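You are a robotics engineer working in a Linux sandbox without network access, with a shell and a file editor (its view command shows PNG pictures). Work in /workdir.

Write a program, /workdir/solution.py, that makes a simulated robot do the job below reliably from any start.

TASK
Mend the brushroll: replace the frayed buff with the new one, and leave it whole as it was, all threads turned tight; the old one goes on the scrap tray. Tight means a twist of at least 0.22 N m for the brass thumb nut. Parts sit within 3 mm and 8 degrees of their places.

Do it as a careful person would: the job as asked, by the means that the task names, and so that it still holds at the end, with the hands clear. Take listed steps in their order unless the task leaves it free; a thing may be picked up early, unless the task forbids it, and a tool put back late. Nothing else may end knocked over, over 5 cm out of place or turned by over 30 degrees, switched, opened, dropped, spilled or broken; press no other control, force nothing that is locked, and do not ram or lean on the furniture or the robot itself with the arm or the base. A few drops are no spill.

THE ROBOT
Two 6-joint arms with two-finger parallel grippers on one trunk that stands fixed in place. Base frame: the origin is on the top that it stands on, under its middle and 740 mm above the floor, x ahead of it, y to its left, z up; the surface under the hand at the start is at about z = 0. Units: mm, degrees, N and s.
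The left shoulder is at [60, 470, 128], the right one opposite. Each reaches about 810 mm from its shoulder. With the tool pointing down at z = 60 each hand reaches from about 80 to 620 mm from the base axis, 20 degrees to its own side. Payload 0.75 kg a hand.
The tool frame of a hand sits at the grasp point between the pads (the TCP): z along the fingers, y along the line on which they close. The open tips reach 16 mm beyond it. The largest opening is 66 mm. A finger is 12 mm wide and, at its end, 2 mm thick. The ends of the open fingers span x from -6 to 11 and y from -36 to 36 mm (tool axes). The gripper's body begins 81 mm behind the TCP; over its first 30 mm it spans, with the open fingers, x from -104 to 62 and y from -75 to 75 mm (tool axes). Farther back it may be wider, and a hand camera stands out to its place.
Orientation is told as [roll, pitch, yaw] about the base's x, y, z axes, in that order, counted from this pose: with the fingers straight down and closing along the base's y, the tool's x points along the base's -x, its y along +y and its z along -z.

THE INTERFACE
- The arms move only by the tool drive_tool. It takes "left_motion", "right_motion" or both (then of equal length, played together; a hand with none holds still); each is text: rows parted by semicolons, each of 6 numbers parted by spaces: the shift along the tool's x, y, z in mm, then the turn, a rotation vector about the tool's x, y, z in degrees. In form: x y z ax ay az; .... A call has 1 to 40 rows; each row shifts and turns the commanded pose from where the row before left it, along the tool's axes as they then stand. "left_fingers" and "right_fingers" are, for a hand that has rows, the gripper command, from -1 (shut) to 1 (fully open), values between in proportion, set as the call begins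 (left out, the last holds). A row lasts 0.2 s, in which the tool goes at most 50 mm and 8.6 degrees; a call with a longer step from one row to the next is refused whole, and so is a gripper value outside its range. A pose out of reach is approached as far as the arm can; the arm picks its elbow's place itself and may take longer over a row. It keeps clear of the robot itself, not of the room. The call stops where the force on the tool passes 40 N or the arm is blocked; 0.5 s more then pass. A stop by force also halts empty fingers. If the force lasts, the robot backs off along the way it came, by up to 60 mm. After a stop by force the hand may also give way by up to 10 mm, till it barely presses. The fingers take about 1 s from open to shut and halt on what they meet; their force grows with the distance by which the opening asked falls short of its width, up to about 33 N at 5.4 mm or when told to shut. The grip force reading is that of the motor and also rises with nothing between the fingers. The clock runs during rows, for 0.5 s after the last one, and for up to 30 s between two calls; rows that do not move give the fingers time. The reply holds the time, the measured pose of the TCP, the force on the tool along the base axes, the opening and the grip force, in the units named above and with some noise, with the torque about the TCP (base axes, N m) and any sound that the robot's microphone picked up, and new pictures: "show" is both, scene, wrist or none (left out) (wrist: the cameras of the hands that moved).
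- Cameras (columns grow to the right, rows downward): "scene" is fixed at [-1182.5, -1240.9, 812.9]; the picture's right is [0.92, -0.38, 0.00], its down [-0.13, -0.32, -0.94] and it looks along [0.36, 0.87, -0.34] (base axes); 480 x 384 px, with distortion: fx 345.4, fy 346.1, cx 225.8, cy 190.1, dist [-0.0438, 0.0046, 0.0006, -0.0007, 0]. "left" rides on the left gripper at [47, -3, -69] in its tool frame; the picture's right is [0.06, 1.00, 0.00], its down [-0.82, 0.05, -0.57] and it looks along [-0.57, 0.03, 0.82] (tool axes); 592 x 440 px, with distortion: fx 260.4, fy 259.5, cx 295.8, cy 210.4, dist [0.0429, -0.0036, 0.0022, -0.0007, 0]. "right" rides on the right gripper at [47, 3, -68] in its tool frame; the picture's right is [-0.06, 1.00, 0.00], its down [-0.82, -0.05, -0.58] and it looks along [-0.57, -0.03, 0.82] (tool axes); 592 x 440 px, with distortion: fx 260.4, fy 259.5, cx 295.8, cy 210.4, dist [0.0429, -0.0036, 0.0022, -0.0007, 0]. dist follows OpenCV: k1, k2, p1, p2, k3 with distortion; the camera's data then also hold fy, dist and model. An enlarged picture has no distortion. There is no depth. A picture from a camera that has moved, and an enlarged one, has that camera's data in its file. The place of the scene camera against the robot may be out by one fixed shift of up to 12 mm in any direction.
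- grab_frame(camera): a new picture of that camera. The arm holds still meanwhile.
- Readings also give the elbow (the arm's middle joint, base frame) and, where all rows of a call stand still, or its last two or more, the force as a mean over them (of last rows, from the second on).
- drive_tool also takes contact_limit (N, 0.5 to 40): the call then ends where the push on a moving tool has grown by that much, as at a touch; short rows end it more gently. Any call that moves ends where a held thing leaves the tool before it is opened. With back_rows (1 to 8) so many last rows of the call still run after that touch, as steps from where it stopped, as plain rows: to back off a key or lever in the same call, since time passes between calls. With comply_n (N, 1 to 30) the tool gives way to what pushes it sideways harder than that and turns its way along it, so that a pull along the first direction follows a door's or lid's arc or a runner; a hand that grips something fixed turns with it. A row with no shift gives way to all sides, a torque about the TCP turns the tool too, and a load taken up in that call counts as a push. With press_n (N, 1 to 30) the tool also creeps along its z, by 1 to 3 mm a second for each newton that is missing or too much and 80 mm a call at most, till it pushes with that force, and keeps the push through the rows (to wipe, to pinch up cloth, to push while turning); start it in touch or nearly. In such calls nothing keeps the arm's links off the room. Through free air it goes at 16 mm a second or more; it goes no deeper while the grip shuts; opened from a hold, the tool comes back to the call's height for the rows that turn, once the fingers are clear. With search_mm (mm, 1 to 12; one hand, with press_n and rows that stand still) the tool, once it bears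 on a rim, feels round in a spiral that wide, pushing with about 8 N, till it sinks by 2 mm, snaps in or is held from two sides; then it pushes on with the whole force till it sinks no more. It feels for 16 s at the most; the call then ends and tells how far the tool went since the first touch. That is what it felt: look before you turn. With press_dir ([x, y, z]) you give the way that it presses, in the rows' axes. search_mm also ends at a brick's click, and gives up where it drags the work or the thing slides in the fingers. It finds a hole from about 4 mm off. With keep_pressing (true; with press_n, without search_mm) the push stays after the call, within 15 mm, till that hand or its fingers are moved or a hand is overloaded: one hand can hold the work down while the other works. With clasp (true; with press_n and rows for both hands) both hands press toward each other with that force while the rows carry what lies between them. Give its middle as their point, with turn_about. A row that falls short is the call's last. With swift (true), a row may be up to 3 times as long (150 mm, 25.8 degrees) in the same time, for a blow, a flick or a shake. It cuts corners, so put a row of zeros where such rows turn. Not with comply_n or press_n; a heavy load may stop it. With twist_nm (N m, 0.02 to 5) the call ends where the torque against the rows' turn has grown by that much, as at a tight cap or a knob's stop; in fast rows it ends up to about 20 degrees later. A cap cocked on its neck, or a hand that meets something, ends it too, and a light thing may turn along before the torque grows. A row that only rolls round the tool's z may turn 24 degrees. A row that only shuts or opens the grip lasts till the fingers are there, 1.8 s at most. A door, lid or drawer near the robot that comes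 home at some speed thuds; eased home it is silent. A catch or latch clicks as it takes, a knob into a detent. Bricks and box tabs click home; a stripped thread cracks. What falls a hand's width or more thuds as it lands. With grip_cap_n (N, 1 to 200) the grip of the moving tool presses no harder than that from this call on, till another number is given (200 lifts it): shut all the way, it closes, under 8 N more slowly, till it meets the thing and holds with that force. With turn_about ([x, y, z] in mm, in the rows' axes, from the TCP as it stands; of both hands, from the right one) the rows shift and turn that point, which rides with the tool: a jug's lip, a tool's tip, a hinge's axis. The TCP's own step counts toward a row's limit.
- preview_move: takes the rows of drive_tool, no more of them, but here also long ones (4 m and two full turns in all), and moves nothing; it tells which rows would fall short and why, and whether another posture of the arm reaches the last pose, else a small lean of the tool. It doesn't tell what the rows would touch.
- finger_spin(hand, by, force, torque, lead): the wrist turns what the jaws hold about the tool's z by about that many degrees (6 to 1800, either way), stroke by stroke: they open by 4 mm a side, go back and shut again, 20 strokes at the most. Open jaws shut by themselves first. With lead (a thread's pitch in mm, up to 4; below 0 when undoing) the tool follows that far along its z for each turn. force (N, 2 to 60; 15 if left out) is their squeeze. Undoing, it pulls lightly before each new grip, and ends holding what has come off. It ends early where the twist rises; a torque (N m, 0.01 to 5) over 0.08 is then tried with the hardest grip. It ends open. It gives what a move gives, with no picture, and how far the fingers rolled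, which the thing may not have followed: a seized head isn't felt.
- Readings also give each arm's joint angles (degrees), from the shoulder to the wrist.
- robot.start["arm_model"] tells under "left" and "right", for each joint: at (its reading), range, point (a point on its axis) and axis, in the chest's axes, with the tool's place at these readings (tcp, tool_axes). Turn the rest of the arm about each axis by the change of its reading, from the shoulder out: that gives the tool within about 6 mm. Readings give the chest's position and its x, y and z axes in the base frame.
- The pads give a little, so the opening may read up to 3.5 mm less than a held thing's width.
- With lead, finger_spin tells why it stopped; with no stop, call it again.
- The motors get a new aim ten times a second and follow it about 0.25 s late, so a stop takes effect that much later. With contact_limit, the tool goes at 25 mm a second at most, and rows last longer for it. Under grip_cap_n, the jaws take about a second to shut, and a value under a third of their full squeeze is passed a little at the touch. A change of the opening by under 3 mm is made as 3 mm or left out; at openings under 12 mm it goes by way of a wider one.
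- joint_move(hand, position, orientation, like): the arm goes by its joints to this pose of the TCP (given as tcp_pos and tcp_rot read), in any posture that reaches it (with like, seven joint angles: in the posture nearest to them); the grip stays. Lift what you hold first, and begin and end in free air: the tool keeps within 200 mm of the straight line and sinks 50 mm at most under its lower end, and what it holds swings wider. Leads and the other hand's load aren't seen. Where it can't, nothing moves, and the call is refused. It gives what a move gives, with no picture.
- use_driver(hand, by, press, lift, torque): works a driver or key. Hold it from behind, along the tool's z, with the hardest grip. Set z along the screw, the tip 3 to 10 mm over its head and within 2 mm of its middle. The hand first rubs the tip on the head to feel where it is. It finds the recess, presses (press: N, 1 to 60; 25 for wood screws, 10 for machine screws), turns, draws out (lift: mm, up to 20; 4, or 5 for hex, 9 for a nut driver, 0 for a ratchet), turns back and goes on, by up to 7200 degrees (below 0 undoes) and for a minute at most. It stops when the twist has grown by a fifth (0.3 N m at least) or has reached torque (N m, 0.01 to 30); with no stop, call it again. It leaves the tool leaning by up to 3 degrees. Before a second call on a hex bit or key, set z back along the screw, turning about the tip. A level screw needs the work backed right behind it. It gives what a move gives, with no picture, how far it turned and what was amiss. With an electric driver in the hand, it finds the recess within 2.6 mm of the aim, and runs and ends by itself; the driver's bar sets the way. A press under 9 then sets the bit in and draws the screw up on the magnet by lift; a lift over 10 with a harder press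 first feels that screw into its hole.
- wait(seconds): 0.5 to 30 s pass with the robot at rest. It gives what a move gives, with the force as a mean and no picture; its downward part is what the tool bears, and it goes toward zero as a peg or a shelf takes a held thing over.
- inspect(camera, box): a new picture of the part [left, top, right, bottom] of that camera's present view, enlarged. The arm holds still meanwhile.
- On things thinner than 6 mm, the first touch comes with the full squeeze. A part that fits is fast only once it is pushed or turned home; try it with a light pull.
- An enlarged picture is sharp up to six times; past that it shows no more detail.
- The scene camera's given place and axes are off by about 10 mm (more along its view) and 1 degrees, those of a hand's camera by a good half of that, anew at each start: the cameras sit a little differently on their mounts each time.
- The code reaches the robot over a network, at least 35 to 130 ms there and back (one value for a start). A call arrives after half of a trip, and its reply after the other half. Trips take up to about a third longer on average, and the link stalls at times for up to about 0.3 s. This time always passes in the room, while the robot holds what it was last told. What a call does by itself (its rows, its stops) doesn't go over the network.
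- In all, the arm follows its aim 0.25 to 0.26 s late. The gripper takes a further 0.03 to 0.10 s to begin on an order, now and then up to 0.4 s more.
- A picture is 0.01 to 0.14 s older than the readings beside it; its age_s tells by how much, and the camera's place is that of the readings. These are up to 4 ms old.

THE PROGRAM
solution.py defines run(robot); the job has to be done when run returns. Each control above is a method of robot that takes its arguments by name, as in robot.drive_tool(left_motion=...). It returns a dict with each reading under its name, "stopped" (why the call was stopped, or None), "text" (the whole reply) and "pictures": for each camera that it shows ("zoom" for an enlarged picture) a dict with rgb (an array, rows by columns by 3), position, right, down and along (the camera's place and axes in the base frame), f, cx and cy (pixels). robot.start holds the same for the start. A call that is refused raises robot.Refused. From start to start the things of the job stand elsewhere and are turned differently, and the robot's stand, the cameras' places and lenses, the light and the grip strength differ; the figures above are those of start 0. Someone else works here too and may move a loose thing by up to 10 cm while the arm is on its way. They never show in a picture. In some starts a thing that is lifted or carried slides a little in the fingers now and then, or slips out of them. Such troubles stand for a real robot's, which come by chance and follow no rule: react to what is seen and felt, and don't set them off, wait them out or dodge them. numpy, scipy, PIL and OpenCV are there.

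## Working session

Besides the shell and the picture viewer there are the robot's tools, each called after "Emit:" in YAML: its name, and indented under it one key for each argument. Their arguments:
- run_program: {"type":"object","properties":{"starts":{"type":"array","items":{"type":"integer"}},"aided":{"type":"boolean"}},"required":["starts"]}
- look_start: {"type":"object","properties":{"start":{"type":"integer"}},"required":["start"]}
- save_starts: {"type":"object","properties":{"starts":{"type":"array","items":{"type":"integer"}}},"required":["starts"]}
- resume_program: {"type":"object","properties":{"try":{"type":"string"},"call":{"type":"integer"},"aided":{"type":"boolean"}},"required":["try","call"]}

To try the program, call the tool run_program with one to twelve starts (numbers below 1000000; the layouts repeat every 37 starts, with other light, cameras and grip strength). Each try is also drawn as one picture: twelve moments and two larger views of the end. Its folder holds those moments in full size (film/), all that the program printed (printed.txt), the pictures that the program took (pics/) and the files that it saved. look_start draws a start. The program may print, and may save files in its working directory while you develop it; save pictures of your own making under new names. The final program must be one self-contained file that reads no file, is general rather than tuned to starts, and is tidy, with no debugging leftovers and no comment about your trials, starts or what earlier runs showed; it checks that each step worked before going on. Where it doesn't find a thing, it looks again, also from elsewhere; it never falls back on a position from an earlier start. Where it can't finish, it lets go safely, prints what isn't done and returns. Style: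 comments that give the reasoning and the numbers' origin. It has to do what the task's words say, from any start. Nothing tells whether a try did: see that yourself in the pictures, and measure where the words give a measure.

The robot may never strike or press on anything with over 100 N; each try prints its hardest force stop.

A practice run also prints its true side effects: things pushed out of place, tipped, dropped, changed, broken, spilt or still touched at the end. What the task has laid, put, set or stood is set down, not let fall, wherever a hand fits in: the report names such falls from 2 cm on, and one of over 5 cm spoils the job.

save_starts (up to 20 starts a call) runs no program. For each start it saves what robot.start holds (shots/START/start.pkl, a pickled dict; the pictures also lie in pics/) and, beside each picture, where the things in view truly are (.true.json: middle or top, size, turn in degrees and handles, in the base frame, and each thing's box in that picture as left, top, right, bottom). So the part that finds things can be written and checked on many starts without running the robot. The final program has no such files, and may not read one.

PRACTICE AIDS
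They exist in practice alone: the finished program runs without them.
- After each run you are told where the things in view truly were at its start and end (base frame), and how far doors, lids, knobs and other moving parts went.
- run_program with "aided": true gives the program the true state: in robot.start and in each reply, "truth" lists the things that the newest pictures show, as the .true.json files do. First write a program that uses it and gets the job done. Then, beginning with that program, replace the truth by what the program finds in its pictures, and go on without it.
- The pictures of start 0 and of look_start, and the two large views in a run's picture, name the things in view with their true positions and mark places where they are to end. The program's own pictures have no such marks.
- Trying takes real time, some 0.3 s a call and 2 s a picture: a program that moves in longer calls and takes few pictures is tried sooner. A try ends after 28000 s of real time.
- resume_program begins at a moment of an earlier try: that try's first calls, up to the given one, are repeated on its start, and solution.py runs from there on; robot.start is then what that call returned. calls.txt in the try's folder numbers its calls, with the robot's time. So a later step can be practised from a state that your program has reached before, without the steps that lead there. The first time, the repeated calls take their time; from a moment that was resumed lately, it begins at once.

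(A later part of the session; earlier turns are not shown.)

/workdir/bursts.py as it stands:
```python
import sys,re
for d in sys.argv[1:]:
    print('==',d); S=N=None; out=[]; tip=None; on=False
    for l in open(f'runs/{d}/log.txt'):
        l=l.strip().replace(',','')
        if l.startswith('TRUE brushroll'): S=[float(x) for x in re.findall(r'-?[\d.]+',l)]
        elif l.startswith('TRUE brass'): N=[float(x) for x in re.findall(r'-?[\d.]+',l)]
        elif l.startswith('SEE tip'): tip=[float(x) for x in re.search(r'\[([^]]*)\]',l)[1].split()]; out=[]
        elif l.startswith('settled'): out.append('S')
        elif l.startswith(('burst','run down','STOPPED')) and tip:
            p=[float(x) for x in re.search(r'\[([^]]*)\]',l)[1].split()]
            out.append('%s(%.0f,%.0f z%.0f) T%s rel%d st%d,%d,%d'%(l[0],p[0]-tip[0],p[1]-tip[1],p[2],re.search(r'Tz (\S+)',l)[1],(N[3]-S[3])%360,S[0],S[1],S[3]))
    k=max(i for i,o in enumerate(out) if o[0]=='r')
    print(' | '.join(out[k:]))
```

Emit:
run_program:
  starts: [26,32,63,69,59,67,137,143,12,14,1,3]
  aided: true

```text
start 26: the program ran to its end; ended at 2846 s after 1127 calls; force stops 0; side effects: none; picture: runs/047_start26/film.png
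truly, at the start (base frame, mm): brushroll stand middle [321.0, 9.0, 66.0], turned -99.0 degrees; black bristle ring middle [321.0, 9.0, 41.0], turned -99.0 degrees; black bristle ring middle [321.0, 9.0, 59.0], turned -99.0 degrees; tan bristle ring middle [321.0, 9.0, 95.0], turned -99.0 degrees; clamping flange middle [321.0, 9.0, 110.0], turned -99.0 degrees; brass thumb nut middle [321.0, 8.0, 125.0], turned -99.0 degrees; frayed buff middle [321.0, 9.0, 77.0], turned -99.0 degrees; scrap tray middle [216.0, -197.0, 12.0], turned 151.0 degrees; brushroll leaflet middle [554.0, 185.0, 133.0], turned -86.0 degrees; gift box leaflet middle [552.0, -294.0, 133.0], turned 90.0 degrees; moose cut-out middle [207.0, 426.0, 41.0], turned -90.0 degrees; forest cut-out middle [377.0, 450.0, 58.0], turned -90.0 degrees; shortbread middle [357.0, -450.0, 10.0], turned -4.0 degrees; green gift box right side middle [684.0, -166.0, 2.0], turned to 0.0 degrees (shut 90.0, open 0.0)
truly, at the end (base frame, mm): brushroll stand middle [298.0, 65.0, 65.0], turned -98.0 degrees; black bristle ring middle [298.0, 65.0, 40.0], turned -99.0 degrees; black bristle ring middle [297.0, 65.0, 58.0], turned -99.0 degrees; buff middle [297.0, 65.0, 76.0], turned 171.0 degrees; tan bristle ring middle [297.0, 65.0, 94.0], turned -99.0 degrees; clamping flange middle [297.0, 65.0, 109.0], turned -98.0 degrees; brass thumb nut middle [298.0, 65.0, 124.0], turned -89.0 degrees; frayed buff middle [214.0, -195.0, 13.0], turned -142.0 degrees; scrap tray middle [217.0, -199.0, 12.0], turned 151.0 degrees; moose cut-out middle [207.0, 426.0, 41.0], turned -90.0 degrees; forest cut-out middle [377.0, 450.0, 58.0], turned -90.0 degrees; shortbread middle [357.0, -450.0, 10.0], turned -4.0 degrees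; slotted scene base middle [260.0, 649.0, 15.0], turned -90.0 degrees; gift box leaflet middle [552.0, -294.0, 133.0], turned 90.0 degrees; brushroll leaflet middle [554.0, 185.0, 133.0], turned -86.0 degrees
truly, parts that move: green gift box right side turns from 90 (shut) to 0 (open) degrees: 0 at the start, 0 to 0 on the way, 0 at the end; green gift box right front ear turns from 90 (shut) to 0 (open) degrees: -0 at the start, -0 to -0 on the way, -0 at the end
Looking again: the hand felt its load go.
Looking again: the new buff is not between the fingers.
The thumb nut was tightened to 0.51 N m.
The brushroll has its new buff, the nut is tight, and the frayed buff is on the scrap tray.

start 32: the program ran to its end; ended at 3222 s after 1307 calls; force stops 0; side effects: none; picture: runs/047_start32/film.png
truly, at the start (base frame, mm): brushroll stand middle [186.0, 164.0, 67.0], turned -67.0 degrees; black bristle ring middle [185.0, 165.0, 42.0], turned -67.0 degrees; tan bristle ring middle [186.0, 163.0, 96.0], turned -67.0 degrees; frayed buff middle [186.0, 163.0, 78.0], turned -67.0 degrees; scrap tray middle [206.0, -116.0, 12.0], turned 98.0 degrees; fir cut-out middle [286.0, 457.0, 59.0], turned -89.0 degrees; forest cut-out middle [371.0, 429.0, 58.0], turned -89.0 degrees; moose cut-out middle [202.0, 402.0, 41.0], turned -89.0 degrees; flameless candle middle [382.0, 599.0, 23.0], turned -89.0 degrees; shortbread middle [368.0, -472.0, 10.0], turned -3.0 degrees; forest scene leaflet middle [535.0, 633.0, 133.0], turned -89.0 degrees; slotted scene base middle [251.0, 626.0, 15.0], turned -89.0 degrees; gift box leaflet middle [560.0, -311.0, 133.0], turned 91.0 degrees; brushroll leaflet middle [488.0, 133.0, 133.0],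 turned -81.0 degrees
truly, at the end (base frame, mm): brushroll stand middle [214.0, 171.0, 65.0], turned -79.0 degrees; black bristle ring middle [214.0, 171.0, 40.0], turned -78.0 degrees; black bristle ring middle [214.0, 171.0, 58.0], turned -78.0 degrees; buff middle [214.0, 171.0, 76.0], turned -78.0 degrees; tan bristle ring middle [214.0, 171.0, 94.0], turned -79.0 degrees; clamping flange middle [214.0, 171.0, 109.0], turned -79.0 degrees; brass thumb nut middle [214.0, 171.0, 124.0], turned -66.0 degrees; frayed buff middle [209.0, -117.0, 13.0], turned -130.0 degrees; scrap tray middle [206.0, -116.0, 12.0], turned 98.0 degrees; moose cut-out middle [202.0, 402.0, 41.0], turned -89.0 degrees; fir cut-out middle [286.0, 457.0, 59.0], turned -89.0 degrees; forest cut-out middle [371.0, 429.0, 58.0], turned -89.0 degrees; shortbread middle [368.0, -472.0, 10.0], turned -3.0 degrees; slotted scene base middle [251.0, 626.0, 15.0], turned -89.0 degrees; flameless candle middle [382.0, 599.0, 23.0], turned -89.0 degrees; brushroll leaflet middle [488.0, 133.0, 133.0], turned -81.0 degrees
Looking again: the tan ring has been moved.
Looking again: the thumb nut is not between the fingers.
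The thumb nut was tightened to 0.42 N m.
The brushroll has its new buff, the nut is tight, and the frayed buff is on the scrap tray.

start 63: the program ran to its end; ended at 3012 s after 1285 calls; force stops 1, the hardest at 40 N; side effects: none; picture: runs/047_start63/film.png
truly, at the start (base frame, mm): brushroll stand middle [321.0, 9.0, 66.0], turned -99.0 degrees; black bristle ring middle [321.0, 9.0, 41.0], turned -99.0 degrees; black bristle ring middle [321.0, 9.0, 59.0], turned -99.0 degrees; tan bristle ring middle [321.0, 9.0, 95.0], turned -99.0 degrees; clamping flange middle [321.0, 8.0, 110.0], turned -99.0 degrees; brass thumb nut middle [321.0, 8.0, 125.0], turned -99.0 degrees; frayed buff middle [321.0, 9.0, 77.0], turned -99.0 degrees; scrap tray middle [216.0, -198.0, 12.0], turned 151.0 degrees; brushroll leaflet middle [554.0, 185.0, 133.0], turned -86.0 degrees; gift box leaflet middle [552.0, -294.0, 133.0], turned 90.0 degrees; moose cut-out middle [207.0, 426.0, 41.0], turned -90.0 degrees; forest cut-out middle [377.0, 450.0, 58.0], turned -90.0 degrees; shortbread middle [357.0, -450.0, 10.0], turned -4.0 degrees
truly, at the end (base frame, mm): brushroll stand middle [316.0, 44.0, 65.0], turned -100.0 degrees; black bristle ring middle [316.0, 44.0, 40.0], turned -99.0 degrees; black bristle ring middle [316.0, 44.0, 58.0], turned -99.0 degrees; buff middle [315.0, 44.0, 76.0], turned 168.0 degrees; tan bristle ring middle [316.0, 44.0, 94.0], turned -100.0 degrees; clamping flange middle [315.0, 44.0, 109.0], turned -100.0 degrees; brass thumb nut middle [316.0, 44.0, 124.0], turned -87.0 degrees; frayed buff middle [219.0, -198.0, 13.0], turned -145.0 degrees; scrap tray middle [216.0, -198.0, 12.0], turned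 151.0 degrees; moose cut-out middle [207.0, 426.0, 41.0], turned -90.0 degrees; forest cut-out middle [377.0, 450.0, 58.0], turned -90.0 degrees; shortbread middle [357.0, -450.0, 10.0], turned -4.0 degrees; slotted scene base middle [260.0, 649.0, 15.0], turned -90.0 degrees; gift box leaflet middle [552.0, -294.0, 133.0], turned 90.0 degrees; brushroll leaflet middle [554.0, 185.0, 133.0], turned -86.0 degrees
truly, parts that move: green gift box right front ear turns from 90 (shut) to 0 (open) degrees: -0 at the start, -0 to -0 on the way, -0 at the end
Looking again: the hand felt its load go.
Looking again: the hand felt its load go.
Looking again: the thumb nut is not between the fingers.
The thumb nut was tightened to 0.52 N m.
The brushroll has its new buff, the nut is tight, and the frayed buff is on the scrap tray.

start 69: the program ran to its end; ended at 2979 s after 1161 calls; force stops 0; side effects: none; picture: runs/047_start69/film.png
truly, at the start (base frame, mm): brushroll stand middle [186.0, 164.0, 67.0], turned -67.0 degrees; scrap tray middle [206.0, -116.0, 12.0], turned 98.0 degrees; forest cut-out middle [371.0, 429.0, 58.0], turned -89.0 degrees; fir cut-out middle [286.0, 457.0, 59.0], turned -89.0 degrees; moose cut-out middle [202.0, 402.0, 41.0], turned -89.0 degrees; shortbread middle [368.0, -472.0, 10.0], turned -3.0 degrees; brushroll leaflet middle [488.0, 133.0, 133.0], turned -81.0 degrees; flameless candle middle [382.0, 599.0, 23.0], turned -89.0 degrees; forest scene leaflet middle [535.0, 633.0, 133.0], turned -89.0 degrees; gift box leaflet middle [560.0, -311.0, 133.0], turned 91.0 degrees; slotted scene base middle [251.0, 626.0, 15.0], turned -89.0 degrees
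truly, at the end (base frame, mm): brushroll stand middle [208.0, 156.0, 65.0], turned -66.0 degrees; black bristle ring middle [208.0, 156.0, 40.0], turned -66.0 degrees; black bristle ring middle [208.0, 156.0, 58.0], turned -66.0 degrees; buff middle [208.0, 156.0, 76.0], turned -68.0 degrees; tan bristle ring middle [208.0, 156.0, 94.0], turned -159.0 degrees; clamping flange middle [208.0, 156.0, 109.0], turned -67.0 degrees; brass thumb nut middle [208.0, 156.0, 124.0], turned -67.0 degrees; frayed buff middle [207.0, -118.0, 13.0], turned -57.0 degrees; scrap tray middle [206.0, -116.0, 12.0], turned 98.0 degrees; moose cut-out middle [202.0, 402.0, 41.0], turned -89.0 degrees; fir cut-out middle [286.0, 457.0, 59.0], turned -89.0 degrees; forest cut-out middle [371.0, 429.0, 58.0], turned -89.0 degrees; shortbread middle [368.0, -472.0, 10.0], turned -3.0 degrees; slotted scene base middle [251.0, 626.0, 15.0], turned -89.0 degrees; flameless candle middle [382.0, 599.0, 23.0], turned -89.0 degrees; brushroll leaflet middle [488.0, 133.0, 133.0], turned -81.0 degrees
Looking again: the tan ring has been moved.
The thumb nut was tightened to 0.50 N m.
The brushroll has its new buff, the nut is tight, and the frayed buff is on the scrap tray.

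start 59: the program ran to its end; ended at 2713 s after 1079 calls; force stops 0; side effects: none; picture: runs/047_start59/film.png
truly, at the start (base frame, mm): brushroll stand middle [251.0, 100.0, 67.0], turned -93.0 degrees; black bristle ring middle [250.0, 100.0, 42.0], turned -93.0 degrees; black bristle ring middle [251.0, 100.0, 60.0], turned -93.0 degrees; tan bristle ring middle [252.0, 100.0, 96.0], turned -93.0 degrees; clamping flange middle [252.0, 99.0, 111.0], turned -93.0 degrees; brass thumb nut middle [252.0, 99.0, 126.0], turned -93.0 degrees; frayed buff middle [251.0, 100.0, 78.0], turned -93.0 degrees; scrap tray middle [240.0, -256.0, 12.0], turned -41.0 degrees; brushroll leaflet middle [506.0, 110.0, 133.0], turned -98.0 degrees; moose cut-out middle [237.0, 398.0, 41.0], turned -96.0 degrees; forest cut-out middle [408.0, 401.0, 58.0], turned -96.0 degrees; fir cut-out middle [327.0, 440.0, 59.0], turned -96.0 degrees; gift box leaflet middle [492.0, -359.0, 133.0], turned 84.0 degrees
truly, at the end (base frame, mm): brushroll stand middle [173.0, 87.0, 65.0], turned -26.0 degrees; black bristle ring middle [173.0, 87.0, 40.0], turned -29.0 degrees; black bristle ring middle [173.0, 87.0, 58.0], turned -29.0 degrees; buff middle [173.0, 87.0, 76.0], turned -117.0 degrees; tan bristle ring middle [173.0, 87.0, 94.0], turned -28.0 degrees; clamping flange middle [173.0, 87.0, 109.0], turned -27.0 degrees; brass thumb nut middle [173.0, 87.0, 124.0], turned -48.0 degrees; frayed buff middle [243.0, -257.0, 13.0], turned -40.0 degrees; scrap tray middle [239.0, -255.0, 12.0], turned -41.0 degrees; moose cut-out middle [237.0, 398.0, 41.0], turned -96.0 degrees; fir cut-out middle [327.0, 440.0, 59.0], turned -96.0 degrees; forest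 cut-out middle [408.0, 401.0, 58.0], turned -96.0 degrees; shortbread middle [280.0, -490.0, 10.0], turned -11.0 degrees; gift box leaflet middle [492.0, -359.0, 133.0], turned 84.0 degrees; slotted scene base middle [317.0, 613.0, 15.0], turned -96.0 degrees; flameless candle middle [442.0, 568.0, 23.0], turned -96.0 degrees
Looking again: the hand felt its load go.
The thumb nut was tightened to 0.38 N m.
The brushroll has its new buff, the nut is tight, and the frayed buff is on the scrap tray.

start 67: the program ran to its end; ended at 2631 s after 1055 calls; force stops 0; side effects: none; picture: runs/047_start67/film.png
truly, at the start (base frame, mm): brushroll stand middle [225.0, 92.0, 67.0], turned -63.0 degrees; black bristle ring middle [226.0, 91.0, 43.0], turned -63.0 degrees; black bristle ring middle [226.0, 92.0, 61.0], turned -63.0 degrees; buff middle [236.0, 54.0, 12.0], turned -90.0 degrees; tan bristle ring middle [225.0, 93.0, 96.0], turned -63.0 degrees; clamping flange middle [225.0, 94.0, 111.0], turned -63.0 degrees; brass thumb nut middle [225.0, 94.0, 127.0], turned -63.0 degrees; frayed buff middle [225.0, 92.0, 79.0], turned -63.0 degrees; scrap tray middle [142.0, -122.0, 12.0], turned -20.0 degrees; brushroll leaflet middle [513.0, 48.0, 133.0], turned -91.0 degrees; moose cut-out middle [213.0, 311.0, 41.0], turned -90.0 degrees; fir cut-out middle [298.0, 363.0, 59.0], turned -90.0 degrees; forest cut-out middle [383.0, 333.0, 58.0], turned -90.0 degrees; flameless candle middle [398.0, 503.0, 23.0], turned -90.0 degrees; slotted scene base middle [268.0, 533.0, 15.0], turned -90.0 degrees; gift box leaflet middle [552.0, -412.0, 133.0], turned 90.0 degrees
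truly, at the end (base frame, mm): brushroll stand middle [237.0, 52.0, 65.0], turned -70.0 degrees; black bristle ring middle [237.0, 53.0, 40.0], turned -70.0 degrees; black bristle ring middle [237.0, 53.0, 58.0], turned -70.0 degrees; buff middle [237.0, 53.0, 76.0], turned -71.0 degrees; tan bristle ring middle [237.0, 52.0, 94.0], turned -69.0 degrees; clamping flange middle [237.0, 52.0, 109.0], turned -69.0 degrees; brass thumb nut middle [237.0, 52.0, 124.0], turned -70.0 degrees; frayed buff middle [143.0, -120.0, 13.0], turned -103.0 degrees; scrap tray middle [142.0, -122.0, 12.0], turned -20.0 degrees; moose cut-out middle [213.0, 311.0, 41.0], turned -90.0 degrees; forest cut-out middle [383.0, 333.0, 58.0], turned -90.0 degrees; slotted scene base middle [268.0, 533.0, 15.0], turned -90.0 degrees; shortbread middle [355.0, -567.0, 10.0], turned -5.0 degrees; gift box leaflet middle [552.0, -412.0, 133.0], turned 90.0 degrees; forest scene leaflet middle [552.0, 533.0, 133.0], turned -90.0 degrees
The thumb nut was tightened to 0.50 N m.
The brushroll has its new buff, the nut is tight, and the frayed buff is on the scrap tray.

start 137: the program ran to its end; ended at 3215 s after 1323 calls; force stops 0; side effects: none; picture: runs/047_start137/film.png
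truly, at the start (base frame, mm): brushroll stand middle [321.0, 9.0, 66.0], turned -99.0 degrees; black bristle ring middle [321.0, 9.0, 41.0], turned -99.0 degrees; black bristle ring middle [321.0, 9.0, 59.0], turned -99.0 degrees; tan bristle ring middle [321.0, 9.0, 95.0], turned -99.0 degrees; clamping flange middle [321.0, 9.0, 110.0], turned -99.0 degrees; brass thumb nut middle [321.0, 8.0, 125.0], turned -99.0 degrees; frayed buff middle [321.0, 9.0, 77.0], turned -99.0 degrees; scrap tray middle [216.0, -197.0, 12.0], turned 151.0 degrees; brushroll leaflet middle [554.0, 185.0, 133.0], turned -86.0 degrees; gift box leaflet middle [552.0, -294.0, 133.0], turned 90.0 degrees; shortbread middle [357.0, -450.0, 10.0], turned -4.0 degrees; forest cut-out middle [377.0, 450.0, 58.0], turned -90.0 degrees; moose cut-out middle [207.0, 426.0, 41.0], turned -90.0 degrees; fir cut-out middle [291.0, 479.0, 59.0], turned -90.0 degrees
truly, at the end (base frame, mm): brushroll stand middle [302.0, 58.0, 65.0], turned -102.0 degrees; black bristle ring middle [302.0, 58.0, 40.0], turned -102.0 degrees; black bristle ring middle [302.0, 58.0, 58.0], turned -102.0 degrees; buff middle [301.0, 58.0, 76.0], turned 169.0 degrees; tan bristle ring middle [301.0, 58.0, 94.0], turned -101.0 degrees; clamping flange middle [302.0, 59.0, 109.0], turned -102.0 degrees; brass thumb nut middle [302.0, 58.0, 124.0], turned -93.0 degrees; frayed buff middle [218.0, -198.0, 13.0], turned -142.0 degrees; scrap tray middle [216.0, -197.0, 12.0], turned 151.0 degrees; moose cut-out middle [207.0, 426.0, 41.0], turned -90.0 degrees; fir cut-out middle [291.0, 479.0, 59.0], turned -90.0 degrees; forest cut-out middle [377.0, 450.0, 58.0], turned -90.0 degrees; shortbread middle [357.0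, -450.0, 10.0], turned -4.0 degrees; slotted scene base middle [260.0, 649.0, 15.0], turned -90.0 degrees; flameless candle middle [390.0, 620.0, 23.0], turned -90.0 degrees; gift box leaflet middle [552.0, -294.0, 133.0], turned 90.0 degrees
truly, parts that move: green gift box right front ear turns from 90 (shut) to 0 (open) degrees: -0 at the start, -0 to -0 on the way, -0 at the end
Looking again: the thumb nut has been moved.
Looking again: the hand felt its load go.
Looking again: the thumb nut is not between the fingers.
The thumb nut was tightened to 0.53 N m.
The brushroll has its new buff, the nut is tight, and the frayed buff is on the scrap tray.

start 143: the program ran to its end; ended at 3273 s after 1368 calls; force stops 1, the hardest at 40 N; side effects: none; picture: runs/047_start143/film.png
truly, at the start (base frame, mm): brushroll stand middle [186.0, 164.0, 67.0], turned -67.0 degrees; tan bristle ring middle [186.0, 163.0, 96.0], turned -67.0 degrees; scrap tray middle [206.0, -116.0, 12.0], turned 98.0 degrees; fir cut-out middle [286.0, 457.0, 59.0], turned -89.0 degrees; forest cut-out middle [371.0, 429.0, 58.0], turned -89.0 degrees; moose cut-out middle [202.0, 402.0, 41.0], turned -89.0 degrees; shortbread middle [368.0, -472.0, 10.0], turned -3.0 degrees; brushroll leaflet middle [488.0, 133.0, 133.0], turned -81.0 degrees; gift box leaflet middle [560.0, -311.0, 133.0], turned 91.0 degrees; flameless candle middle [382.0, 599.0, 23.0], turned -89.0 degrees; slotted scene base middle [251.0, 626.0, 15.0], turned -89.0 degrees; forest scene leaflet middle [535.0, 633.0, 133.0], turned -89.0 degrees
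truly, at the end (base frame, mm): brushroll stand middle [220.0, 184.0, 65.0], turned -75.0 degrees; black bristle ring middle [219.0, 184.0, 40.0], turned -76.0 degrees; black bristle ring middle [219.0, 184.0, 58.0], turned -76.0 degrees; buff middle [220.0, 184.0, 76.0], turned -75.0 degrees; tan bristle ring middle [220.0, 184.0, 94.0], turned -77.0 degrees; clamping flange middle [220.0, 184.0, 109.0], turned -77.0 degrees; brass thumb nut middle [220.0, 184.0, 124.0], turned -39.0 degrees; frayed buff middle [208.0, -115.0, 13.0], turned -123.0 degrees; scrap tray middle [208.0, -116.0, 12.0], turned 98.0 degrees; moose cut-out middle [202.0, 402.0, 41.0], turned -89.0 degrees; fir cut-out middle [286.0, 457.0, 59.0], turned -89.0 degrees; forest cut-out middle [371.0, 429.0, 58.0], turned -89.0 degrees; shortbread middle [368.0, -472.0, 10.0], turned -3.0 degrees; slotted scene base middle [251.0, 626.0, 15.0], turned -89.0 degrees; flameless candle middle [382.0, 599.0, 23.0], turned -89.0 degrees; brushroll leaflet middle [488.0, 133.0, 133.0], turned -81.0 degrees
Looking again: the thumb nut has been moved.
Looking again: the thumb nut is not between the fingers.
Looking again: the thumb nut is not between the fingers.
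The thumb nut was tightened to 0.39 N m.
The brushroll has its new buff, the nut is tight, and the frayed buff is on the scrap tray.

start 12: the program ran to its end; ended at 1380 s after 723 calls; force stops 0; side effects: none; picture: runs/047_start12/film.png
truly, at the start (base frame, mm): brushroll stand middle [220.0, 49.0, 65.0], turned -108.0 degrees; black bristle ring middle [220.0, 49.0, 40.0], turned -108.0 degrees; black bristle ring middle [220.0, 49.0, 58.0], turned -108.0 degrees; buff middle [152.0, 276.0, 27.0], turned 176.0 degrees; tan bristle ring middle [220.0, 49.0, 94.0], turned -108.0 degrees; clamping flange middle [220.0, 49.0, 109.0], turned -108.0 degrees; brass thumb nut middle [220.0, 49.0, 124.0], turned -108.0 degrees; frayed buff middle [220.0, 49.0, 76.0], turned -108.0 degrees; scrap tray middle [222.0, -227.0, 12.0], turned 130.0 degrees; brushroll leaflet middle [516.0, 67.0, 133.0], turned -84.0 degrees; moose cut-out middle [215.0, 335.0, 41.0], turned -89.0 degrees; fir cut-out middle [299.0, 389.0, 59.0], turned -89.0 degrees; forest cut-out middle [384.0, 360.0, 58.0], turned -89.0 degrees; gift box leaflet middle [561.0, -384.0, 133.0], turned 91.0 degrees; green gift box right front ear middle [692.0, -153.0, 2.0], turned to -0.0 degrees (shut 90.0, open 0.0)
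truly, at the end (base frame, mm): brushroll stand middle [220.0, 49.0, 65.0], turned -108.0 degrees; black bristle ring middle [220.0, 49.0, 40.0], turned -108.0 degrees; black bristle ring middle [220.0, 49.0, 58.0], turned -108.0 degrees; buff middle [220.0, 49.0, 76.0], turned 72.0 degrees; tan bristle ring middle [220.0, 49.0, 94.0], turned -108.0 degrees; clamping flange middle [220.0, 50.0, 109.0], turned -108.0 degrees; brass thumb nut middle [220.0, 49.0, 124.0], turned -109.0 degrees; frayed buff middle [223.0, -226.0, 13.0], turned 138.0 degrees; scrap tray middle [222.0, -227.0, 12.0], turned 130.0 degrees; fir cut-out middle [299.0, 389.0, 59.0], turned -89.0 degrees; moose cut-out middle [215.0, 335.0, 41.0], turned -89.0 degrees; forest cut-out middle [384.0, 360.0, 58.0], turned -89.0 degrees; slotted scene base middle [267.0, 558.0, 15.0], turned -89.0 degrees; shortbread middle [366.0, -541.0, 10.0], turned -4.0 degrees; gift box leaflet middle [561.0, -384.0, 133.0], turned 91.0 degrees; forest scene leaflet middle [551.0, 561.0, 133.0], turned -89.0 degrees
truly, parts that move: green gift box right front ear turns from 90 (shut) to 0 (open) degrees: -0 at the start, -0 to -0 on the way, -0 at the end
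Looking again: the hand felt its load go.
The thumb nut was tightened to 0.56 N m.
The brushroll has its new buff, the nut is tight, and the frayed buff is on the scrap tray.

start 14: the program ran to its end; ended at 1551 s after 813 calls; force stops 0; side effects: none; picture: runs/047_start14/film.png
truly, at the start (base frame, mm): brushroll stand middle [199.0, -19.0, 65.0], turned -115.0 degrees; black bristle ring middle [199.0, -19.0, 40.0], turned -115.0 degrees; black bristle ring middle [199.0, -19.0, 58.0], turned -115.0 degrees; buff middle [330.0, 357.0, 43.0], turned 93.0 degrees; tan bristle ring middle [199.0, -19.0, 94.0], turned -115.0 degrees; clamping flange middle [199.0, -19.0, 109.0], turned -115.0 degrees; frayed buff middle [199.0, -19.0, 76.0], turned -115.0 degrees; scrap tray middle [345.0, -274.0, 12.0], turned 43.0 degrees; brushroll leaflet middle [526.0, 30.0, 133.0], turned -88.0 degrees; forest cut-out middle [396.0, 340.0, 58.0], turned -92.0 degrees; moose cut-out middle [232.0, 321.0, 41.0], turned -92.0 degrees; fir cut-out middle [312.0, 371.0, 59.0], turned -92.0 degrees; gift box leaflet middle [547.0, -412.0, 133.0], turned 88.0 degrees
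truly, at the end (base frame, mm): brushroll stand middle [196.0, -15.0, 65.0], turned -119.0 degrees; black bristle ring middle [195.0, -15.0, 40.0], turned -118.0 degrees; black bristle ring middle [195.0, -15.0, 58.0], turned -118.0 degrees; buff middle [196.0, -16.0, 76.0], turned -119.0 degrees; tan bristle ring middle [196.0, -16.0, 94.0], turned -120.0 degrees; clamping flange middle [195.0, -16.0, 109.0], turned -119.0 degrees; brass thumb nut middle [196.0, -15.0, 124.0], turned -39.0 degrees; frayed buff middle [347.0, -274.0, 13.0], turned -92.0 degrees; scrap tray middle [349.0, -273.0, 12.0], turned 43.0 degrees; moose cut-out middle [232.0, 321.0, 41.0], turned -92.0 degrees; forest cut-out middle [396.0, 340.0, 58.0], turned -92.0 degrees; slotted scene base middle [294.0, 542.0, 15.0], turned -92.0 degrees; shortbread middle [345.0, -561.0, 10.0], turned -7.0 degrees; gift box leaflet middle [547.0, -412.0, 133.0], turned 88.0 degrees; forest scene leaflet middle [578.0, 532.0, 133.0], turned -92.0 degrees
truly, parts that move: green gift box right front ear turns from 90 (shut) to 0 (open) degrees: -0 at the start, -0 to -0 on the way, -0 at the end
Looking again: the hand felt its load go.
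Looking again: the thumb nut has been moved.
The thumb nut was tightened to 0.34 N m.
The brushroll has its new buff, the nut is tight, and the frayed buff is on the scrap tray.

start 1: the program ran to its end; ended at 744 s after 488 calls; force stops 0; side effects: none; picture: runs/047_start1/film.png
truly, at the start (base frame, mm): brushroll stand middle [234.0, -7.0, 65.0], turned -106.0 degrees; black bristle ring middle [234.0, -7.0, 40.0], turned -106.0 degrees; black bristle ring middle [234.0, -7.0, 58.0], turned -106.0 degrees; buff middle [295.0, 172.0, 9.0], turned -69.0 degrees; tan bristle ring middle [234.0, -7.0, 94.0], turned -106.0 degrees; clamping flange middle [234.0, -7.0, 109.0], turned -106.0 degrees; brass thumb nut middle [234.0, -7.0, 124.0], turned -106.0 degrees; frayed buff middle [234.0, -7.0, 76.0], turned -106.0 degrees; scrap tray middle [278.0, -200.0, 12.0], turned -36.0 degrees; brushroll leaflet middle [553.0, 175.0, 133.0], turned -93.0 degrees; gift box leaflet middle [556.0, -318.0, 133.0], turned 89.0 degrees; shortbread middle [356.0, -470.0, 10.0], turned -6.0 degrees; moose cut-out middle [229.0, 410.0, 41.0], turned -91.0 degrees; forest cut-out middle [400.0, 430.0, 58.0], turned -91.0 degrees; fir cut-out middle [315.0, 461.0, 59.0], turned -91.0 degrees
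truly, at the end (base frame, mm): brushroll stand middle [234.0, -7.0, 65.0], turned -106.0 degrees; black bristle ring middle [233.0, -7.0, 40.0], turned -106.0 degrees; black bristle ring middle [233.0, -7.0, 58.0], turned -106.0 degrees; buff middle [234.0, -7.0, 76.0], turned -107.0 degrees; tan bristle ring middle [234.0, -6.0, 94.0], turned -107.0 degrees; clamping flange middle [234.0, -6.0, 109.0], turned -106.0 degrees; brass thumb nut middle [234.0, -7.0, 124.0], turned -100.0 degrees; frayed buff middle [281.0, -200.0, 13.0], turned -125.0 degrees; scrap tray middle [277.0, -199.0, 12.0], turned -36.0 degrees; moose cut-out middle [229.0, 410.0, 41.0], turned -91.0 degrees; fir cut-out middle [315.0, 461.0, 59.0], turned -91.0 degrees; forest cut-out middle [400.0, 430.0, 58.0], turned -91.0 degrees; shortbread middle [356.0, -470.0, 10.0], turned -6.0 degrees; slotted scene base middle [288.0, 632.0, 15.0], turned -91.0 degrees; gift box leaflet middle [556.0, -318.0, 133.0], turned 89.0 degrees; brushroll leaflet middle [553.0, 175.0, 133.0], turned -93.0 degrees
Looking again: the hand felt its load go.
Looking again: the hand felt its load go.
The thumb nut was tightened to 0.44 N m.
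The brushroll has its new buff, the nut is tight, and the frayed buff is on the scrap tray.

start 3: the program ran to its end; ended at 746 s after 488 calls; force stops 0; side effects: none; picture: runs/047_start3/film.png
truly, at the start (base frame, mm): brushroll stand middle [171.0, -43.0, 65.0], turned -70.0 degrees; black bristle ring middle [171.0, -43.0, 40.0], turned -70.0 degrees; black bristle ring middle [171.0, -43.0, 58.0], turned -70.0 degrees; buff middle [218.0, 105.0, 9.0], turned -52.0 degrees; tan bristle ring middle [171.0, -43.0, 94.0], turned -70.0 degrees; clamping flange middle [171.0, -43.0, 109.0], turned -70.0 degrees; brass thumb nut middle [171.0, -43.0, 124.0], turned -70.0 degrees; frayed buff middle [171.0, -43.0, 76.0], turned -70.0 degrees; scrap tray middle [207.0, -242.0, 12.0], turned 60.0 degrees; forest cut-out middle [402.0, 423.0, 58.0], turned -93.0 degrees; fir cut-out middle [319.0, 457.0, 59.0], turned -93.0 degrees; flameless candle middle [425.0, 592.0, 23.0], turned -93.0 degrees; forest scene leaflet middle [580.0, 614.0, 133.0], turned -93.0 degrees; moose cut-out middle [231.0, 408.0, 41.0], turned -93.0 degrees; shortbread middle [332.0, -475.0, 10.0], turned -8.0 degrees; slotted scene base middle [297.0, 628.0, 15.0], turned -93.0 degrees
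truly, at the end (base frame, mm): brushroll stand middle [171.0, -42.0, 65.0], turned -70.0 degrees; black bristle ring middle [171.0, -42.0, 40.0], turned -70.0 degrees; black bristle ring middle [171.0, -42.0, 58.0], turned -70.0 degrees; buff middle [171.0, -42.0, 76.0], turned -70.0 degrees; tan bristle ring middle [171.0, -42.0, 94.0], turned -69.0 degrees; clamping flange middle [171.0, -42.0, 109.0], turned -75.0 degrees; brass thumb nut middle [171.0, -42.0, 124.0], turned -131.0 degrees; frayed buff middle [207.0, -244.0, 13.0], turned -90.0 degrees; scrap tray middle [207.0, -242.0, 12.0], turned 60.0 degrees; moose cut-out middle [231.0, 408.0, 41.0], turned -93.0 degrees; fir cut-out middle [319.0, 457.0, 59.0], turned -93.0 degrees; shortbread middle [332.0, -475.0, 10.0], turned -8.0 degrees; forest cut-out middle [402.0, 423.0, 58.0], turned -93.0 degrees; gift box leaflet middle [535.0, -330.0, 133.0], turned 87.0 degrees; slotted scene base middle [297.0, 628.0, 15.0], turned -93.0 degrees
Looking again: the hand felt its load go.
The thumb nut was tightened to 0.33 N m.
The brushroll has its new buff, the nut is tight, and the frayed buff is on the scrap tray.
```

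```bash
cd /workdir; sed -i "s/'%s(%.0f,%.0f z%.0f) T%s rel%d st%d,%d,%d'%(l\[0\],p\[0\]-tip\[0\],p\[1\]-tip\[1\],p\[2\],/'%s(%.0f,%.0f f%.0f) T%s rel%d st%d,%d,%d'%(l[0],p[0]-tip[0],p[1]-tip[1],float(re.search(r'F \\\\[([^]]*)\\\\]',l)[1].split()[2]),/" bursts.py; python bursts.py $(cd runs; ls -d 047_*) 2>&1 | sed -E 's/ st[0-9,-]+//g' | cut -c1-520; grep -c 'run down' runs/047_*/log.txt | tr '\n' ' '
```

```text
== 047_start1
r(0,0 f-1) T0.06 rel230 | S(0,-0 f0) T-0.15 rel17 | b(-0,-0 f1) T0.16 rel11 | b(-1,-0 f1) T0.51 rel7 | b(-3,-0 f-1) T0.45 rel6
== 047_start12
r(-1,1 f0) T0.07 rel238 | S(-2,-1 f-1) T-0.21 rel15 | b(-2,-0 f1) T0.37 rel11 | b(-2,-0 f-0) T0.41 rel6 | b(-2,-0 f0) T0.55 rel2 | b(-2,-0 f-1) T0.64 rel359
== 047_start137
r(-2,1 f-0) T0.08 rel236 | S(-1,1 f0) T-0.2 rel23 | b(-1,1 f0) T0.4 rel19 | b(-2,0 f0) T0.5 rel14 | b(-1,1 f0) T0.61 rel9
== 047_start14
r(0,-1 f-0) T0.07 rel352 | S(2,-1 f2) T-0.24 rel145 | b(4,-1 f-1) T0.36 rel140 | b(6,-1 f1) T0.25 rel135 | b(7,-1 f4) T0.23 rel131 | b(8,-2 f6) T0.23 rel126 | b(8,-2 f1) T0.42 rel122 | b(8,-3 f6) T0.25 rel116 | b(8,-3 f4) T0.27 rel112 | b(6,-3 f5) T0.24 rel108 | b(5,-3 f6) T0.23 rel104 | b(4,-3 f6) T0.26 rel99 | b(4,-3 f6) T0.27 rel94 | b(3,-3 f3) T0.19 rel90 | b(2,-2 f6) T0.23 rel85 | b(1,-2 f4) T0.21 rel80
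== 047_start143
r(-6,1 f0) T0.1 rel270 | S(-6,-1 f0) T-0.21 rel53 | S | b(-3,2 f2) T0.16 rel48 | b(-4,2 f1) T0.18 rel42 | b(-4,1 f1) T0.22 rel36 | b(-3,2 f-0) T0.48 rel36 | b(-2,2 f0) T0.43 rel36
== 047_start26
r(-2,1 f-1) T0.06 rel231 | S(-2,0 f0) T-0.21 rel23 | b(-2,-1 f1) T0.33 rel19 | b(-3,-1 f1) T0.4 rel15 | b(-4,-2 f-0) T0.47 rel12 | b(-5,-2 f-0) T0.58 rel9
== 047_start3
r(1,-1 f-2) T0.06 rel222 | S(1,-0 f2) T-0.19 rel10 | b(4,0 f3) T0.41 rel6 | b(6,-0 f2) T0.21 rel1 | b(7,-1 f2) T0.35 rel356 | b(9,-1 f1) T0.3 rel350 | b(10,-2 f4) T0.29 rel345 | b(10,-3 f1) T0.4 rel340 | b(10,-4 f2) T0.27 rel335 | b(10,-5 f7) T0.23 rel330 | b(10,-6 f7) T0.25 rel325 | b(9,-7 f8) T0.29 rel320 | b(9,-7 f7) T0.31 rel315 | b(8,-8 f3) T0.28 rel310 | b(7,-8 f4) T0.29 rel304 | b(6,-9 f6) T0.23 rel298
== 047_start32
r(-0,0 f-1) T0.07 rel251 | S(-1,-0 f0) T-0.12 rel33 | b(-1,-1 f3) T0.1 rel28 | b(-1,-1 f-1) T0.24 rel23 | b(-1,-0 f0) T0.3 rel18 | b(-0,0 f-1) T0.44 rel18 | b(0,0 f-0) T0.23 rel13 | b(0,0 f0) T0.33 rel13 | b(3,1 f-0) T0.19 rel13 | b(3,0 f-0) T0.32 rel13 | b(2,0 f-0) T0.47 rel13
== 047_start59
r(-2,1 f-3) T0.15 rel205 | S(-2,0 f0) T-0.26 rel349 | b(-1,1 f-0) T0.38 rel344 | b(-0,1 f0) T0.44 rel341 | b(1,1 f-1) T0.48 rel338
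== 047_start63
r(-1,1 f1) T0.07 rel237 | S(-0,1 f0) T-0.26 rel26 | b(-1,0 f0) T0.39 rel22 | b(-1,0 f-1) T0.5 rel17 | b(-1,-0 f0) T0.59 rel13
== 047_start67
r(-1,1 f-2) T0.07 rel231 | S(-0,0 f0) T-0.23 rel16 | b(0,1 f-1) T0.33 rel11 | b(0,1 f-0) T0.41 rel7 | b(0,1 f1) T0.58 rel3 | b(0,1 f-1) T0.6 rel0
== 047_start69
r(-0,1 f-1) T0.07 rel225 | S(-1,1 f0) T-0.2 rel16 | b(-2,0 f1) T0.29 rel11 | b(-2,0 f-1) T0.4 rel7 | b(-2,0 f-0) T0.46 rel2 | b(-3,-0 f-1) T0.58 rel359
runs/047_start1/log.txt:6 runs/047_start12/log.txt:6 runs/047_start137/log.txt:12 runs/047_start14/log.txt:6 runs/047_start143/log.txt:18 runs/047_start26/log.txt:6 runs/047_start3/log.txt:6 runs/047_start32/log.txt:12 runs/047_start59/log.txt:6 runs/047_start63/log.txt:12 runs/047_start67/log.txt:6 runs/047_start69/log.txt:6 
```

```bash
cd /workdir && for s in 32 63 137 143; do echo == $s; grep -v -e glide -e TRUE runs/047_start$s/log.txt | grep -B4 'MISHAP the thumb nut is not' | cut -c1-175; done
```

```text
== 32
burst c1134 t=2919 l [219.5 175.6 138.1] [-0.2 0.6 -143.9] F [2.0 -0.7 -0.1] Tz 0.05 w 31.6 33.4 lag [0.0 0.1 -0.3 0.1 0.1 -1.1]  
burst c1138 t=2923 l [222.5 176.8 137.9] [-0.1 0.9 -148.2] F [2.4 -1.9 0.6] Tz 0.11 w 29.7 33.0 lag [0.1 0.1 -0.3 0.1 0.3 -1.1]  
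burst c1142 t=2926 l [224.6 177.3 138.1] [-0.0 1.1 -152.4] F [2.7 -2.8 0.3] Tz 0.22 w 28.6 33.4 lag [0.0 0.1 -0.3 0.1 0.5 -1.3]  
regrip c1145 t=2929 l [225.6 177.7 138.6] [-0.0 1.3 -151.5] F [2.1 -1.8 0.7] Tz 0.0 w 27.8 33.6 lag [-0.2 0.1 -0.2 0.2 0.6 -0.7]  
MISHAP the thumb nut is not between the fingers
== 63
STOPPED c1116 t=2703 l [325.3 43.4 139.6] [-0.1 0.2 -123.2] F [1.1 -2.5 0.9] Tz -0.23 w 32.4 18.5 lag [0.0 0.0 0.0 0.0 0.0 0.0] stopped in row 22 (left hand): the torque grew 
burst c1120 t=2707 l [325.6 44.0 139.4] [-0.1 0.5 -127.0] F [-1.0 0.6 -0.8] Tz 0.36 w 32.2 31.7 lag [-0.1 -0.4 -1.0 -0.1 -0.0 -1.8]  
burst c1124 t=2710 l [326.2 44.1 145.2] [-0.2 0.8 -131.9] F [-3.7 4.7 -0.1] Tz 0.44 w 32.2 32.2 lag [-0.1 -0.5 -0.3 -0.1 -1.1 -2.0]  
regrip c1127 t=2714 l [326.9 43.9 150.7] [0.1 1.0 -131.4] F [-2.6 3.6 -0.9] Tz 0.0 w 0.0 22.3 lag [-0.1 -0.3 -0.2 0.0 -0.7 -0.6]  
MISHAP the thumb nut is not between the fingers
== 137
burst c1168 t=2934 l [313.6 61.4 136.7] [3.2 -0.1 -133.9] F [1.2 -0.4 -1.2] Tz 0.25 w 32.4 32.8 lag [0.1 -0.5 -0.3 -0.0 -0.3 -1.6]  
burst c1172 t=2937 l [315.0 62.4 136.3] [3.4 0.7 -138.9] F [0.3 -1.1 -0.4] Tz 0.24 w 32.4 32.6 lag [0.1 -0.5 -0.5 0.0 -0.3 -1.6]  
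burst c1176 t=2941 l [318.5 63.8 136.4] [3.5 1.7 -144.1] F [2.1 0.0 -0.2] Tz -0.08 w 30.2 32.3 lag [0.2 -0.6 -0.4 0.2 -0.3 -1.2]  
regrip c1179 t=2944 l [329.5 70.7 137.6] [4.0 2.7 -142.6] F [2.9 0.1 -1.4] Tz -0.02 w 0.0 23.2 lag [1.2 -0.4 -0.4 0.5 0.0 -0.5]  
MISHAP the thumb nut is not between the fingers
== 143
burst c1069 t=2694 l [219.3 178.4 136.4] [-1.0 -3.1 -145.2] F [-4.2 5.1 -0.5] Tz 0.13 w 32.5 30.5 lag [0.0 0.2 -0.3 -0.4 -0.1 -0.8]  
burst c1073 t=2698 l [217.1 178.4 136.1] [-1.4 -3.7 -150.0] F [-4.0 6.6 0.8] Tz 0.23 w 31.5 29.8 lag [0.0 0.3 -0.4 -0.1 -0.3 -1.1]  
burst c1077 t=2702 l [214.4 177.8 136.2] [-1.5 -4.4 -154.4] F [-4.2 4.5 0.0] Tz 0.32 w 30.4 29.9 lag [0.1 0.4 -0.4 -0.4 -0.1 -1.3]  
regrip c1080 t=2706 l [212.5 176.5 136.7] [-1.9 -5.0 -153.8] F [-1.4 2.8 1.5] Tz 0.06 w 28.3 29.9 lag [0.0 0.2 -0.2 -0.2 -0.2 -0.2]  
MISHAP the thumb nut is not between the fingers
--
burst c1211 t=2972 l [232.0 188.1 140.0] [0.2 1.5 -144.5] F [4.2 -2.5 0.5] Tz 0.39 w 31.5 30.0 lag [0.1 -0.1 -0.2 0.5 0.6 -2.1]  
burst c1215 t=2976 l [235.2 189.6 140.0] [0.1 2.2 -149.4] F [3.3 -2.4 0.0] Tz 0.34 w 29.0 30.1 lag [0.1 -0.2 -0.3 0.4 0.4 -1.5]  
burst c1219 t=2980 l [234.8 188.7 140.6] [-0.1 2.0 -155.6] F [3.5 -5.0 0.1] Tz 0.07 w 28.0 29.7 lag [-0.0 -0.2 -0.2 -0.1 0.7 -0.8]  
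regrip c1222 t=2983 l [235.5 188.8 141.6] [-0.3 2.4 -155.9] F [0.9 0.8 0.3] Tz -0.11 w 26.9 29.9 lag [-0.2 -0.2 -0.0 0.1 0.0 -0.3]  
MISHAP the thumb nut is not between the fingers
```

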